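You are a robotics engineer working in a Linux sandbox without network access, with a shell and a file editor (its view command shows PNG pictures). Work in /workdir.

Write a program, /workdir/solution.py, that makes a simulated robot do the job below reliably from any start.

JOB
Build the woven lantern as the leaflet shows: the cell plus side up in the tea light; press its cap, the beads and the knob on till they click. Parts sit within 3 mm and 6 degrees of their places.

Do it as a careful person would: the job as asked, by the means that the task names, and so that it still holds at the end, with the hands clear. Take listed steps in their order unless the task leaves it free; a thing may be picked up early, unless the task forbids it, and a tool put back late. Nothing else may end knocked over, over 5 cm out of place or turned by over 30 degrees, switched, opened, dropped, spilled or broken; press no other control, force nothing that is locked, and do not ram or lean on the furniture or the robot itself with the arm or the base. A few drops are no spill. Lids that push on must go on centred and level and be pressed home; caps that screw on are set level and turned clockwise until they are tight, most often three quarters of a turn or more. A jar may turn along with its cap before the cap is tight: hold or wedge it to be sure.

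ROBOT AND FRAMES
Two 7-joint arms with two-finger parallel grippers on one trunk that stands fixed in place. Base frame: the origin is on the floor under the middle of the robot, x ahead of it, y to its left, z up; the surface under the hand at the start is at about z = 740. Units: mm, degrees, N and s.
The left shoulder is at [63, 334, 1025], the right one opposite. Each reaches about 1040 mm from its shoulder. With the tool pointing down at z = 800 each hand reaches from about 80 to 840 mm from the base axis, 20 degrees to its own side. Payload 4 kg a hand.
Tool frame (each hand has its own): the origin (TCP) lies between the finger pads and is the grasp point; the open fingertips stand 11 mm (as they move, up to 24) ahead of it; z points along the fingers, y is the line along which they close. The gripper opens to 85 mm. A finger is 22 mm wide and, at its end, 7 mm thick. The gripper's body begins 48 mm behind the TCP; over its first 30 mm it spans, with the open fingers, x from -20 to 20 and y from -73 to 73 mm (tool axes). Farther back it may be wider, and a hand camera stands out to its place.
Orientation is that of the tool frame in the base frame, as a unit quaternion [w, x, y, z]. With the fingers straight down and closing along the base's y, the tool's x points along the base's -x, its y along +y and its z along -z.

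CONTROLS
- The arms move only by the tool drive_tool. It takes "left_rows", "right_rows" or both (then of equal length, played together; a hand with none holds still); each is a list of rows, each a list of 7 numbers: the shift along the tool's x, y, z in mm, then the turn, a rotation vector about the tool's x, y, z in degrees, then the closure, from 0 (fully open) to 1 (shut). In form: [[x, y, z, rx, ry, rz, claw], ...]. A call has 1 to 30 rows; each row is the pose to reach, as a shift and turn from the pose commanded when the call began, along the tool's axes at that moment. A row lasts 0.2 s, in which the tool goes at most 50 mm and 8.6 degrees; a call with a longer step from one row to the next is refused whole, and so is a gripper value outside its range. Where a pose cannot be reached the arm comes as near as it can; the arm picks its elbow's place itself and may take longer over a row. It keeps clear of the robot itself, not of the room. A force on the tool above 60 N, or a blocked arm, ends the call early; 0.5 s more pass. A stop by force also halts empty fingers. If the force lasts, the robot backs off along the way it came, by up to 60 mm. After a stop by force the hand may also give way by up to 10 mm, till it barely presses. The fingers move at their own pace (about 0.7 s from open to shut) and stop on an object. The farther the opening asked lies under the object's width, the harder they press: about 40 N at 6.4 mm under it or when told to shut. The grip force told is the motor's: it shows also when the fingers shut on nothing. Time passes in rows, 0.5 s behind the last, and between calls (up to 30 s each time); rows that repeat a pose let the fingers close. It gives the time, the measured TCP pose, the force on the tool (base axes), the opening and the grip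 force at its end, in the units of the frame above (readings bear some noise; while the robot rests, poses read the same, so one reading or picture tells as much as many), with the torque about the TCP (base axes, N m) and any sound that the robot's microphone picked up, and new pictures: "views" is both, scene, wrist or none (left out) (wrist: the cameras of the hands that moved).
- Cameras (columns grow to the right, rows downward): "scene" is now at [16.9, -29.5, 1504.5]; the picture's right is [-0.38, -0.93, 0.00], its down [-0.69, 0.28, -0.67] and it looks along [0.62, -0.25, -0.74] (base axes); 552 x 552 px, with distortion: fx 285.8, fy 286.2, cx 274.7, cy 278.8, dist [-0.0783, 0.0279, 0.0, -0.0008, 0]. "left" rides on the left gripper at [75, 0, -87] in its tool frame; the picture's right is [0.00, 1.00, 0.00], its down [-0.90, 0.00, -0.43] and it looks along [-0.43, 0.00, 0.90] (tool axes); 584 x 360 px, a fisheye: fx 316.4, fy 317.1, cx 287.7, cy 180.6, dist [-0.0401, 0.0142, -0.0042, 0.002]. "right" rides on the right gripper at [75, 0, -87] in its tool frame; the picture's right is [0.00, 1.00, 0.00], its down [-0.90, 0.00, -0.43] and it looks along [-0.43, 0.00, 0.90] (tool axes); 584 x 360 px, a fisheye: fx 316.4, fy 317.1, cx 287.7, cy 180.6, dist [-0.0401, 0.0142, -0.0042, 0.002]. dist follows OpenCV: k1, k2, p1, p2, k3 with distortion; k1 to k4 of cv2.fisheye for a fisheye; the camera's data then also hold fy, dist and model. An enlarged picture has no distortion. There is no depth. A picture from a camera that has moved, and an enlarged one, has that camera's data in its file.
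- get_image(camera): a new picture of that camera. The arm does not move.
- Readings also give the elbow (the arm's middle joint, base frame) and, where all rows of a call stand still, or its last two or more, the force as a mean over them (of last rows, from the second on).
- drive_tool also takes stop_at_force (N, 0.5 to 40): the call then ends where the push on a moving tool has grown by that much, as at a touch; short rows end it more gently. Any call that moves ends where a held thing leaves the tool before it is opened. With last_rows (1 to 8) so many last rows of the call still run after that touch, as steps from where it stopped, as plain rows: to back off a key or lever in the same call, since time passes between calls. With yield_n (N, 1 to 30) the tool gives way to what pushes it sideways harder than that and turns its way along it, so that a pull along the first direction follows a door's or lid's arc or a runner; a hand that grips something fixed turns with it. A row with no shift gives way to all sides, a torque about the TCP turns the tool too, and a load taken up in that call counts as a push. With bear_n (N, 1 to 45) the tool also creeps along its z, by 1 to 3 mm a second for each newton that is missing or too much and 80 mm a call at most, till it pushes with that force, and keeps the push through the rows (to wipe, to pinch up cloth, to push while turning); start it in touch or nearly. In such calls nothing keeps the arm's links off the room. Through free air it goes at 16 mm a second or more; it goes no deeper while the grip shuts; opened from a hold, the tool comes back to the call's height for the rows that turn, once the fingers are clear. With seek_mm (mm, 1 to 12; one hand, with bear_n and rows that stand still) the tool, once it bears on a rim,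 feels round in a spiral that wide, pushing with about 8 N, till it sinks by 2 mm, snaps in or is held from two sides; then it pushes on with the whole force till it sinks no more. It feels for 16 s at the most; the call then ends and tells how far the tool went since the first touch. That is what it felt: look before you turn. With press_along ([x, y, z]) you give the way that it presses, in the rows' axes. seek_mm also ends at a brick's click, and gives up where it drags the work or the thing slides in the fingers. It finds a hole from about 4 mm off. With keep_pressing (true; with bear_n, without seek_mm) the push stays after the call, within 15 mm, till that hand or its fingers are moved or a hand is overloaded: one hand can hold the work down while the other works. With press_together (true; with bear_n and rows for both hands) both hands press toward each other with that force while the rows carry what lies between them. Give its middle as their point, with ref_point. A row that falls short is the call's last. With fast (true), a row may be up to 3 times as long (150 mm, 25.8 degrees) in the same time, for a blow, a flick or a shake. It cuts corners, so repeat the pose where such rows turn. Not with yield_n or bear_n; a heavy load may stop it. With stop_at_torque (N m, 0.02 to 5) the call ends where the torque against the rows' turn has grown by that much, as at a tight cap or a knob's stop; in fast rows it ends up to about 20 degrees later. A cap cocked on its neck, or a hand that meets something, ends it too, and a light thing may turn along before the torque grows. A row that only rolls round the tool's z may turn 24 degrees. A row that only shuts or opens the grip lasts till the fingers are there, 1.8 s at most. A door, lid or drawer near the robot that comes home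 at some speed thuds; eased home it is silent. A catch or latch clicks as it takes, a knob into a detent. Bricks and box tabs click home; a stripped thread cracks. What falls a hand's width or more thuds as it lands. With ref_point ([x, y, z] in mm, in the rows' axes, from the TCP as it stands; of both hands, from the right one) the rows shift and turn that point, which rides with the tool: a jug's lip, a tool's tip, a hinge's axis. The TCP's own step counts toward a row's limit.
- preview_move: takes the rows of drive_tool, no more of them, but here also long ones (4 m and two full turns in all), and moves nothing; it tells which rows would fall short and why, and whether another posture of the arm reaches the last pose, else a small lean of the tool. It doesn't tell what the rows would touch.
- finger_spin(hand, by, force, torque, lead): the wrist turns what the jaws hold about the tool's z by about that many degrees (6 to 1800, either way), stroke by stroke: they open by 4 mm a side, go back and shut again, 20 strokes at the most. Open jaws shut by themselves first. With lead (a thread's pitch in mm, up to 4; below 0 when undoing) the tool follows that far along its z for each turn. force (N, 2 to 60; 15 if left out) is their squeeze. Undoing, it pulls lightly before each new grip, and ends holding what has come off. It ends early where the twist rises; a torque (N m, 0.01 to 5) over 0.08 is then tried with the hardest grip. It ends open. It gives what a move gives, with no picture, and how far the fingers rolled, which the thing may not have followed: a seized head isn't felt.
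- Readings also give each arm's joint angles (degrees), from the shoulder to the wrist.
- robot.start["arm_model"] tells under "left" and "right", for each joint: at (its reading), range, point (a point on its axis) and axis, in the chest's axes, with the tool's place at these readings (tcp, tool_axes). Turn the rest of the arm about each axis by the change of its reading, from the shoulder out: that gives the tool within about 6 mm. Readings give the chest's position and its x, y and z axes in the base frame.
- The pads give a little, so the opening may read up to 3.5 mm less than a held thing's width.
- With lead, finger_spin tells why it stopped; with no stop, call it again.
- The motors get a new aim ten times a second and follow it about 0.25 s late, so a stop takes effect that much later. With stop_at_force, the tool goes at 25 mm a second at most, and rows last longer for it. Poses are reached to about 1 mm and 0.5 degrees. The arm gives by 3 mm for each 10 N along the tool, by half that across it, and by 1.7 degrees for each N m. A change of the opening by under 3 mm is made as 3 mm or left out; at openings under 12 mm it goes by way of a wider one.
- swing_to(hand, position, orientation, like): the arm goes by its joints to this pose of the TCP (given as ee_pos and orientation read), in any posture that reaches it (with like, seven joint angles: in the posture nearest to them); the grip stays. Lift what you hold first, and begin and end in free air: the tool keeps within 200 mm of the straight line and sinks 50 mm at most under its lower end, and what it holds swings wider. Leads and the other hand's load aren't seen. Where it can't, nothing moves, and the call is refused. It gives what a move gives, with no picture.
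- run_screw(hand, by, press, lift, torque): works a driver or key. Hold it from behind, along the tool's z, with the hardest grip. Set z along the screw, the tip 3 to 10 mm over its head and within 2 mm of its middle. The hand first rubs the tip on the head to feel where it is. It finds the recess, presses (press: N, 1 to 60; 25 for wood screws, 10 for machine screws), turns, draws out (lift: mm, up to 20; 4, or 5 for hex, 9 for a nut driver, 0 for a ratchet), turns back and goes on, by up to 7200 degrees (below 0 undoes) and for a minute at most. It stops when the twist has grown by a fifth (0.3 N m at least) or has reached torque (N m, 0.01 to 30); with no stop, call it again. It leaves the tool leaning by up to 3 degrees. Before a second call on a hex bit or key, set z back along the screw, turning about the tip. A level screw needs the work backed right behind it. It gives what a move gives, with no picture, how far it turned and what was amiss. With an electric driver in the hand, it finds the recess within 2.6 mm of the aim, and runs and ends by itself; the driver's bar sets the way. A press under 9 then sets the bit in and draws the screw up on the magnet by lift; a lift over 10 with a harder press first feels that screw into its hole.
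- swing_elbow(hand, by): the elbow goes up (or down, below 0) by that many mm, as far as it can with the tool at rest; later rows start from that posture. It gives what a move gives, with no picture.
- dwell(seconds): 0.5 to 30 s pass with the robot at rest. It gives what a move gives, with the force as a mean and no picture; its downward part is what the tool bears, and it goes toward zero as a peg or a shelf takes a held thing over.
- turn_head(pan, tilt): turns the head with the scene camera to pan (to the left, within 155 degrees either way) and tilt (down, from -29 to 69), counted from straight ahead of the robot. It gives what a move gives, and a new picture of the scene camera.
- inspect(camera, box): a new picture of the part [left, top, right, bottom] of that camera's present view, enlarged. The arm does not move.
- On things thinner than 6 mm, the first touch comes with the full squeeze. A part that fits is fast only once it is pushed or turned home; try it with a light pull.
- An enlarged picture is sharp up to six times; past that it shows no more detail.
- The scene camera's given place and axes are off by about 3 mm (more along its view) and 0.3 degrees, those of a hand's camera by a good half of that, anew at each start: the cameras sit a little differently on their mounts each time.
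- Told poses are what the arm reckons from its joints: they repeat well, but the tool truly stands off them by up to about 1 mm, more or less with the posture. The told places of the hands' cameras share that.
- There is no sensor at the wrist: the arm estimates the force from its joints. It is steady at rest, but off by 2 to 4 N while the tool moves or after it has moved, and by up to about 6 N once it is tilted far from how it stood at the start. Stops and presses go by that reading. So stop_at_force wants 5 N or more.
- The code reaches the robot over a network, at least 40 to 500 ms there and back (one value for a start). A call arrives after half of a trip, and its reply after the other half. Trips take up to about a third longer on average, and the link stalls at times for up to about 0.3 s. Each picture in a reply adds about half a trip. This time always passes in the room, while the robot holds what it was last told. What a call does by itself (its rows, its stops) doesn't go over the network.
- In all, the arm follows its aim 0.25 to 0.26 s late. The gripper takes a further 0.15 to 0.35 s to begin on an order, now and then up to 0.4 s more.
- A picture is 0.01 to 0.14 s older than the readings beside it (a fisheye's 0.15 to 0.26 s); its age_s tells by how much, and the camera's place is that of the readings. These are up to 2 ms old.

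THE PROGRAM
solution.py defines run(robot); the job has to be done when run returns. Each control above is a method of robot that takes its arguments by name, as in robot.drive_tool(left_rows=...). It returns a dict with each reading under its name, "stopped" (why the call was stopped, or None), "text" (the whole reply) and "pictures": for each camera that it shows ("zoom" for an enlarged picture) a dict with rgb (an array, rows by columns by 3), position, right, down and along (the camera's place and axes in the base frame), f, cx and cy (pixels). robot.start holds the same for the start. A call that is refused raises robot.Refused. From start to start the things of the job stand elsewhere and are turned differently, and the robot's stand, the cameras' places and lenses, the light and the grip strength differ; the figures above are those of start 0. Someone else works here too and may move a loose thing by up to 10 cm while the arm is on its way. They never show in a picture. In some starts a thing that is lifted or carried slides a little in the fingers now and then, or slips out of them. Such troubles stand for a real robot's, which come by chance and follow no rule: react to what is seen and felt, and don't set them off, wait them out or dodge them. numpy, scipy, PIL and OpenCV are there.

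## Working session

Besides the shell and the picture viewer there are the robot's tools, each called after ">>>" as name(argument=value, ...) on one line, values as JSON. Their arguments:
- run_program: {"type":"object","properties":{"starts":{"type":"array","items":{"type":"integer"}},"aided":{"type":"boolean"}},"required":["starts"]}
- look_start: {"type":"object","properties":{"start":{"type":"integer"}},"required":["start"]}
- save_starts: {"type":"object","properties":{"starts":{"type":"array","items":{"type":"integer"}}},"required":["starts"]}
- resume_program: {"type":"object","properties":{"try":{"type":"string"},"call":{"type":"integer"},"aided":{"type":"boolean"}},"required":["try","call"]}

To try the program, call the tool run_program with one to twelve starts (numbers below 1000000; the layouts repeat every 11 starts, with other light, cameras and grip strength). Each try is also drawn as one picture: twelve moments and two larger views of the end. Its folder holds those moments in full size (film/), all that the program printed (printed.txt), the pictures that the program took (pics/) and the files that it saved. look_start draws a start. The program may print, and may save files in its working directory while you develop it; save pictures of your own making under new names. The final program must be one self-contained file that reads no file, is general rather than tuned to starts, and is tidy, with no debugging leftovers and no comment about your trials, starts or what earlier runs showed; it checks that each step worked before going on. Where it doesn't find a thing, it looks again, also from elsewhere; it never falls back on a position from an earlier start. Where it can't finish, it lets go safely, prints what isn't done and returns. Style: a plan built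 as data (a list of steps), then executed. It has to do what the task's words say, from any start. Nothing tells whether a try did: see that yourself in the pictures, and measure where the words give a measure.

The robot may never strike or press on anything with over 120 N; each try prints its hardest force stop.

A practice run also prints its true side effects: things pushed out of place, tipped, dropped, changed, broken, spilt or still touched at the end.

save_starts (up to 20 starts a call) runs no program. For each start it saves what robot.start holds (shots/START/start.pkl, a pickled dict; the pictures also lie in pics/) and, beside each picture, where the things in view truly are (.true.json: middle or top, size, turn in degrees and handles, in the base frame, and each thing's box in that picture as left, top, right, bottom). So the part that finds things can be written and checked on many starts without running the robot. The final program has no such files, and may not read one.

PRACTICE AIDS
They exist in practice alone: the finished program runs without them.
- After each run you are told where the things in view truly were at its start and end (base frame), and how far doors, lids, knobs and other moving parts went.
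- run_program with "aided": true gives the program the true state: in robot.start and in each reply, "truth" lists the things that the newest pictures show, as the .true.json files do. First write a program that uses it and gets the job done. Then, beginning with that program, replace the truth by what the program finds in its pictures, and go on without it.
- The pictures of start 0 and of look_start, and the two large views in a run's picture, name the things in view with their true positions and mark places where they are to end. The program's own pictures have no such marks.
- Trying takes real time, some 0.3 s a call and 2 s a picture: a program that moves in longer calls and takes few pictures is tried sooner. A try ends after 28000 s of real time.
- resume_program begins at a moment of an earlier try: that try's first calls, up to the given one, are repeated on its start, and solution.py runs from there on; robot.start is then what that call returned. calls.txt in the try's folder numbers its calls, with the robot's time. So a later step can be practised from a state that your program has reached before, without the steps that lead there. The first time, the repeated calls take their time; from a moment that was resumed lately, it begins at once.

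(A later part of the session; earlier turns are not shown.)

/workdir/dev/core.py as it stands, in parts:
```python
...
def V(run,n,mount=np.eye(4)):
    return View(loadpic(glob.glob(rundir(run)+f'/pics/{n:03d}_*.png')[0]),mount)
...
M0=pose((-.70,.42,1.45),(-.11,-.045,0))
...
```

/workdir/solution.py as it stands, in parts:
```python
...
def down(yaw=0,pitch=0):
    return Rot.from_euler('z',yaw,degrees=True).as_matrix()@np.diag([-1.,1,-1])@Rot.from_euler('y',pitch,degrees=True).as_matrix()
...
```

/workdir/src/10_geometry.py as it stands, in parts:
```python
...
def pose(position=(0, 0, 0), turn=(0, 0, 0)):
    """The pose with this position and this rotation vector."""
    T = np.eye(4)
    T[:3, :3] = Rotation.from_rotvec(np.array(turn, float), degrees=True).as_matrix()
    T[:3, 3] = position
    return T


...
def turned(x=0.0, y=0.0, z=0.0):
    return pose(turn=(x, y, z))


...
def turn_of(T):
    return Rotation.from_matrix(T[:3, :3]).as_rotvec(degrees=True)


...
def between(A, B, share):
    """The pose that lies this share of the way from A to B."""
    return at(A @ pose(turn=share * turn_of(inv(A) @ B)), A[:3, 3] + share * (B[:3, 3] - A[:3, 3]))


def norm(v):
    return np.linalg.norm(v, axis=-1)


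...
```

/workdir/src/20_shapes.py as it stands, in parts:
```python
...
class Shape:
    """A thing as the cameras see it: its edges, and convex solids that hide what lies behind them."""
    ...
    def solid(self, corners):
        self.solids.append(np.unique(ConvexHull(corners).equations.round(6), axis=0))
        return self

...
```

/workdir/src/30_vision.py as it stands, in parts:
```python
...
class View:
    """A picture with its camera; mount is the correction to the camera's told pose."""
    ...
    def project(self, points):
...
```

View /tmp/m.png

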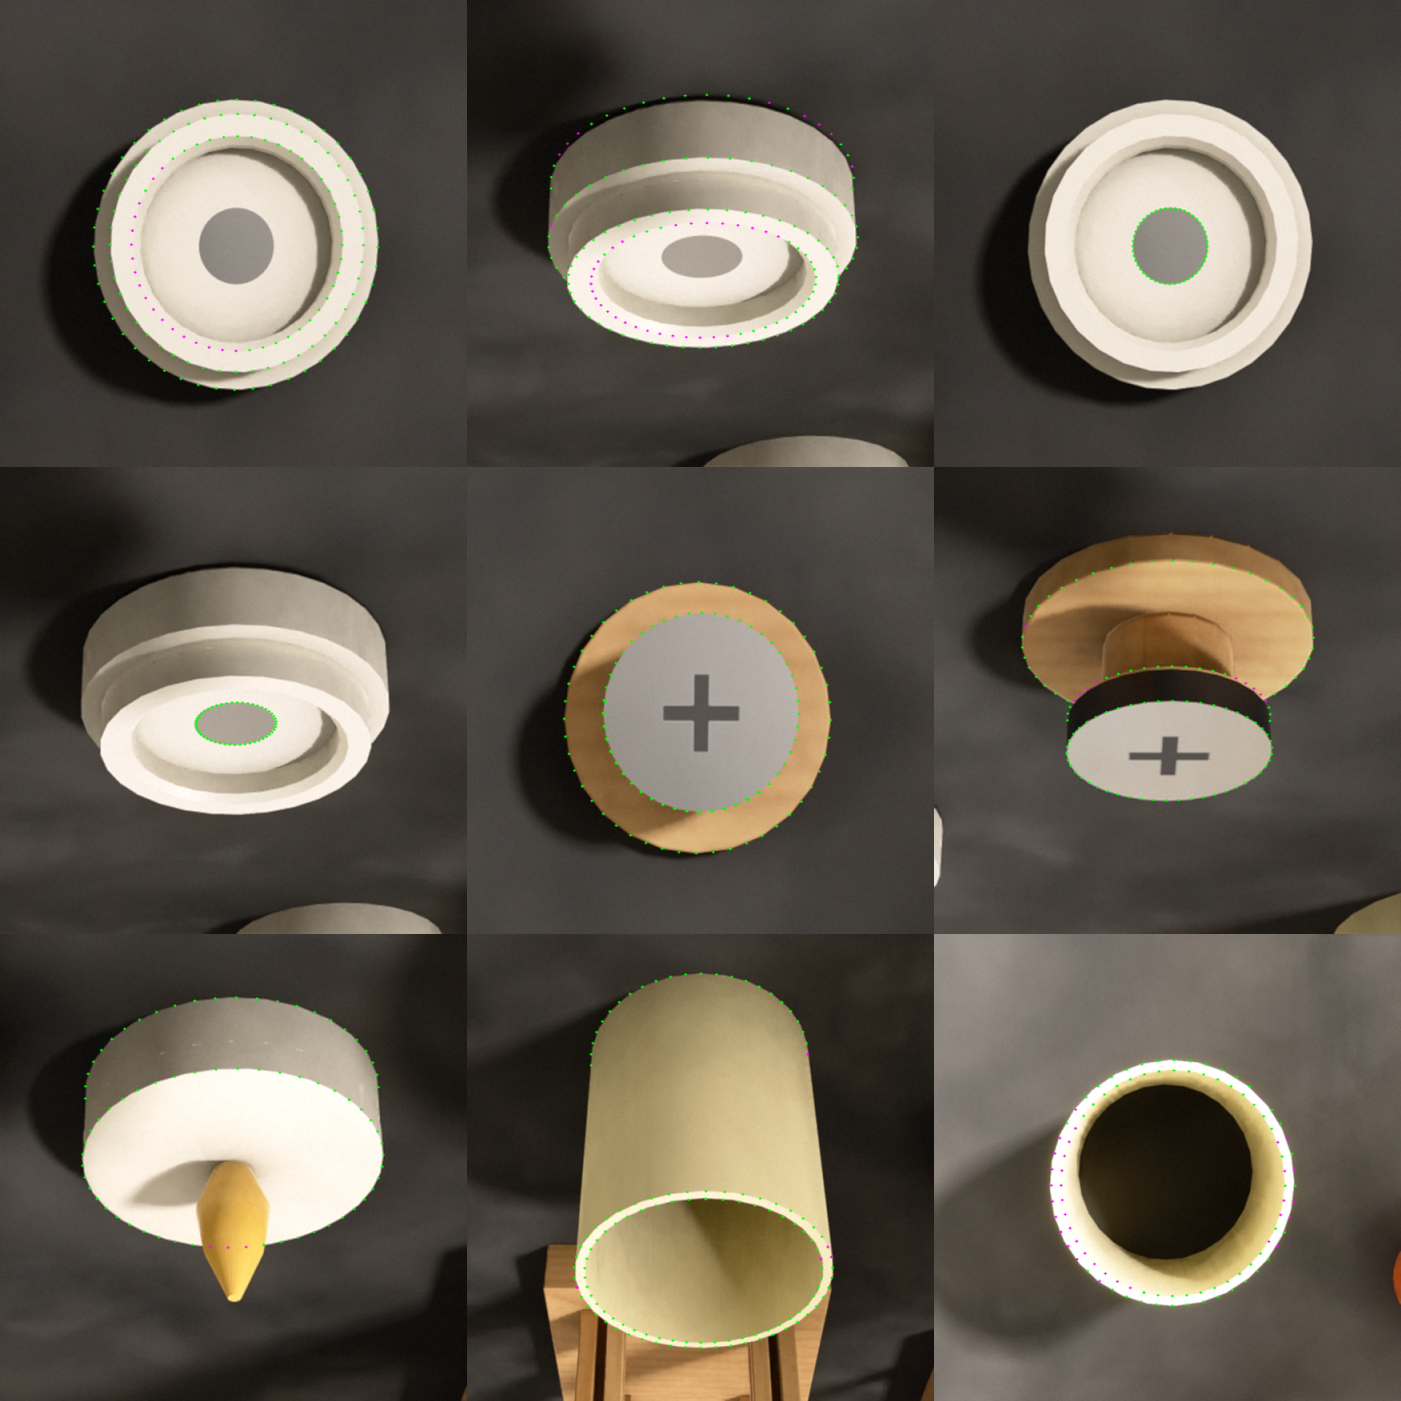

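View /tmp/m2.png

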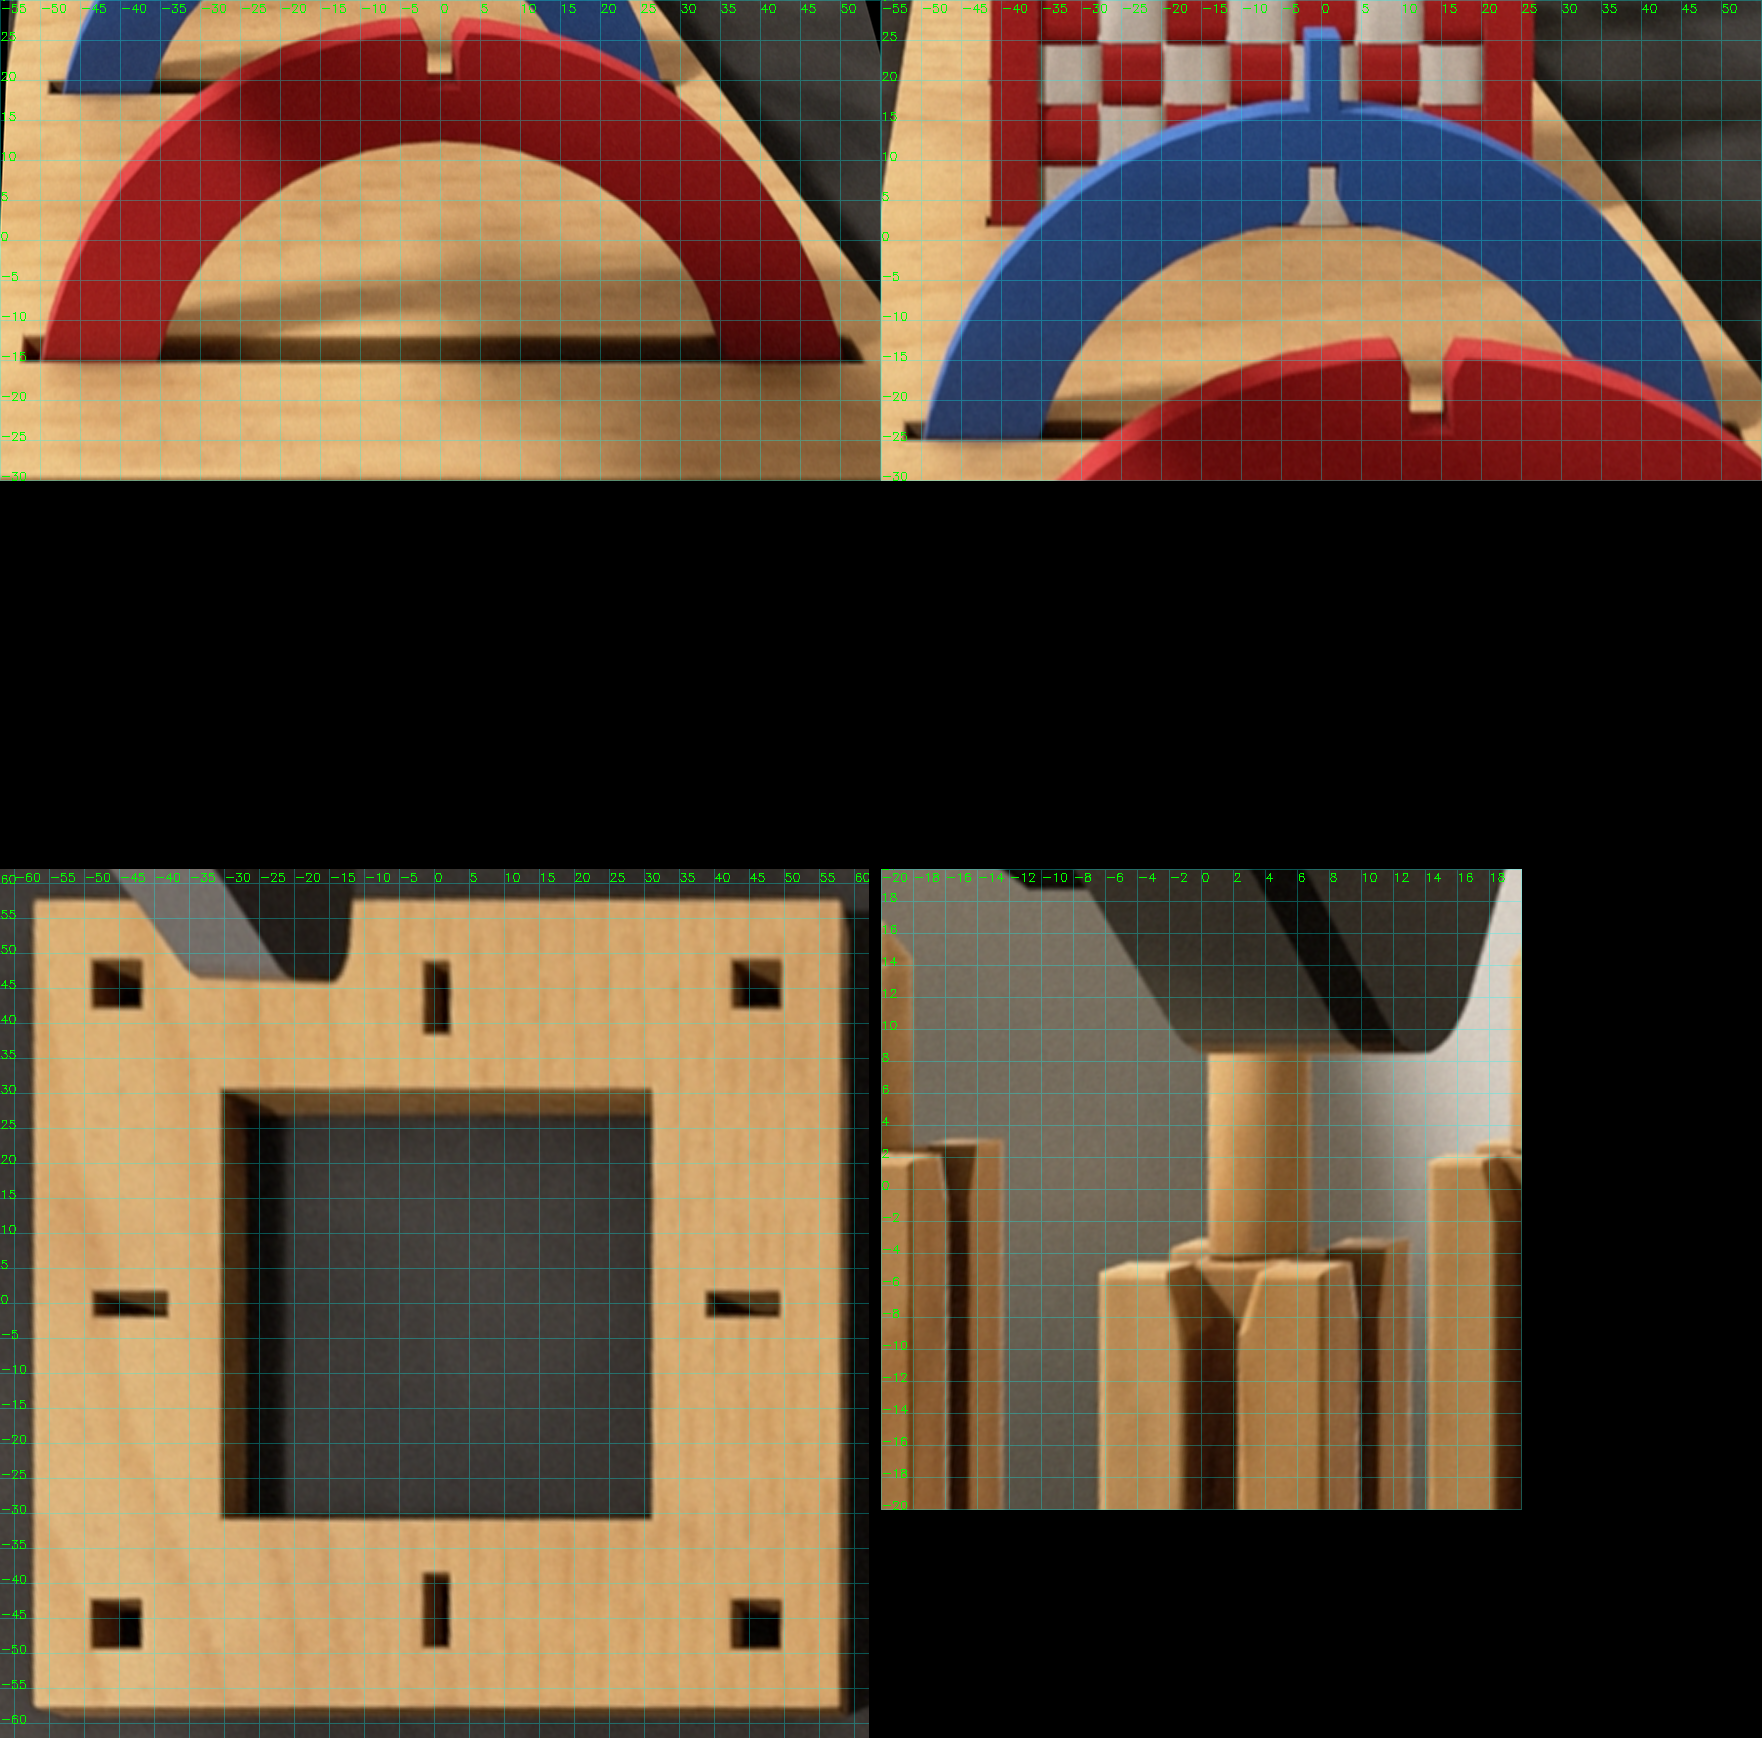

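```bash
cd /workdir
cat > src/40_hand.py <<'E'
# ---------------------------------------------------------------- the hands

WIDEST = 85.0
CAMERA_AT = np.array([75.0, 0.0, -87.0])
CAMERA_ALONG = np.array([-0.432, 0.0, 0.902])
WRIST_BEHIND = 310.0
ARM_LENGTH = 720.0


def tool(position, yaw=180.0, tilt=0.0):
    """A tool pose, fingers down. At yaw 180 the camera is on the far side; tilt swings the fingers toward it."""
    return pose(position, (0, 0, yaw)) @ turned(y=180 + tilt)


def fingertips(width):
    """How far the fingertips stand ahead of the TCP at this opening."""
    return float(np.sqrt(57.1 ** 2 - (width / 2 - 5.5) ** 2)) - 32.6


def gripper_shape(width):
    shape, tip, gap = Shape(), fingertips(width), width / 2
    for s in (-1, 1):
        shape.box((-11, 11), (s * gap, s * (gap + 7)), (tip - 38, tip))
        shape.box((-8, 8), (s * (gap + 6), s * (gap + 14)), (tip - 40, tip - 6))
        shape.solid([(x, s * y, z) for x in (-19, 19) for y, z in (
            (gap + 1, tip - 37), (gap + 29, tip - 44), (gap + 33, tip - 50), (63 + gap / 3, -62), (40, -95), (3, -80))])
    return shape.box((-38, 38), (-43, 43), (-330, -100)).box((-20, 20), (-30, 30), (-100, -48)) \
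        .box((60, 100), (-17, 17), (-120, -84)).box((-54, -30), (-17, 17), (-122, -84))


class Hand:
    """One arm with its gripper and camera, moved by poses in the base frame."""

    def __init__(self, robot, side):
        self.robot, self.side = robot, side
        start = robot.start
        self.shoulder = np.add(start["chest position"], start["arm_model"][side]["point"][1])
        self.mount = np.eye(4)
        self.sounds = ""
        self.read(start)
        self.aim = self.pose
        self.opening = min(self.width, WIDEST)
        self.lens = View(start["pictures"][side])
        self.camera_on_tool = inv(self.pose) @ self.lens.told

    def read(self, reply):
        w, x, y, z = reply[self.side + "_orientation"]
        self.pose = pose(reply[self.side + "_ee_pos"], Rotation.from_quat([x, y, z, w]).as_rotvec(degrees=True))
        self.force = np.array(reply[self.side + "_contact_force"], float)
        self.width = reply[self.side + "_width"]
        self.stopped = reply["stopped"]

    def drive(self, poses, **options):
        """Run one call through these poses."""
        claw = float(np.clip(1 - self.opening / WIDEST, 0, 1))
        steps = [inv(self.aim) @ T for T in poses]
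        rows = [[*map(float, step[:3, 3]), *map(float, turn_of(step)), claw] for step in steps]
        self.read(self.robot.drive_tool(**{self.side + "_rows": rows}, **options))
        off = norm(self.pose[:3, 3] - poses[-1][:3, 3]) + norm(turn_of(inv(self.pose) @ poses[-1]))
        pushed = norm(self.force) > 5
        if self.stopped or "bear_n" in options or (off > 3.5 and not pushed):
            self.aim = self.pose
        else:
            self.aim = poses[-1] if pushed else between(poses[-1], self.pose, 0.4)

    def move(self, *waypoints, step=40.0, **options):
        """Go straight from waypoint to waypoint, by at most step mm a row. False if something stopped it."""
        poses, here = [], self.aim
        for goal in waypoints:
            count = int(np.ceil(max(norm(goal[:3, 3] - here[:3, 3]) / step, norm(turn_of(inv(here) @ goal)) / 8, 1)))
            poses += [between(here, goal, (k + 1) / count) for k in range(count)]
            here = goal
        for first in range(0, len(poses), 29):
            part = poses[first:first + 29]
            self.drive(part + part[-1:], **options)
            if self.stopped:
                return False
            if first + 29 < len(poses) and norm(self.aim[:3, 3] - part[-1][:3, 3]) > 3:
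                return False
            if first + 29 < len(poses):
                self.aim = part[-1]
        return True

    def grip(self, opening):
        self.opening = opening
        self.drive([self.aim] * 3)

    def picture(self):
        return View(self.robot.get_image(camera=self.side)["pictures"][self.side], self.mount)

    def enlarged(self, points, margin=10.0):
        """An enlarged picture that shows these points and margin mm around them."""
        self.lens.camera = self.pose @ self.camera_on_tool @ self.mount
        points = np.atleast_2d(points)
        size = np.array(self.lens.rgb.shape[1::-1])
        pixels = np.clip(self.lens.project(points), 0, size)
        low, high = pixels.min(axis=0), pixels.max(axis=0)
        half = max(48, (high - low).max() / 2 + margin * self.lens.focal[0] / norm(points - self.lens.eye).min())
        middle = np.clip((low + high) / 2, np.minimum(half, size / 2), size - np.minimum(half, size / 2))
        box = np.concatenate([np.maximum(middle - half, 0), np.minimum(middle + half, size)])
        reply = self.robot.inspect(camera=self.side, box=[int(round(v)) for v in box])
        return View(reply["pictures"]["zoom"], self.mount)


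E
cat > dev/build.sh <<'E'
#!/bin/sh
cd /workdir; cat src/[0-9]*.py "$@" > solution.py; python3 -m py_compile solution.py
E
chmod +x dev/build.sh
cat > dev/x_survey.py <<'E'
def run(robot):
    L,R=Hand(robot,'left'),Hand(robot,'right')
    L.move(at(L.pose,[*L.pose[:2,3],1080]),tool((380,250,1080),0))
    R.move(tool((450,-560,1030),90),tool((470,-560,1030),180,20));R.picture()
    for p in ((700,-540),(600,-370),(700,-190),(470,-190)):
        R.move(tool((*p,1030),180,20));R.picture()
        r=robot.dwell(seconds=.5)
    print(r['right_joint angles'],R.pose[:3,3])
E
dev/build.sh dev/x_survey.py
```

```text
(no output)
```

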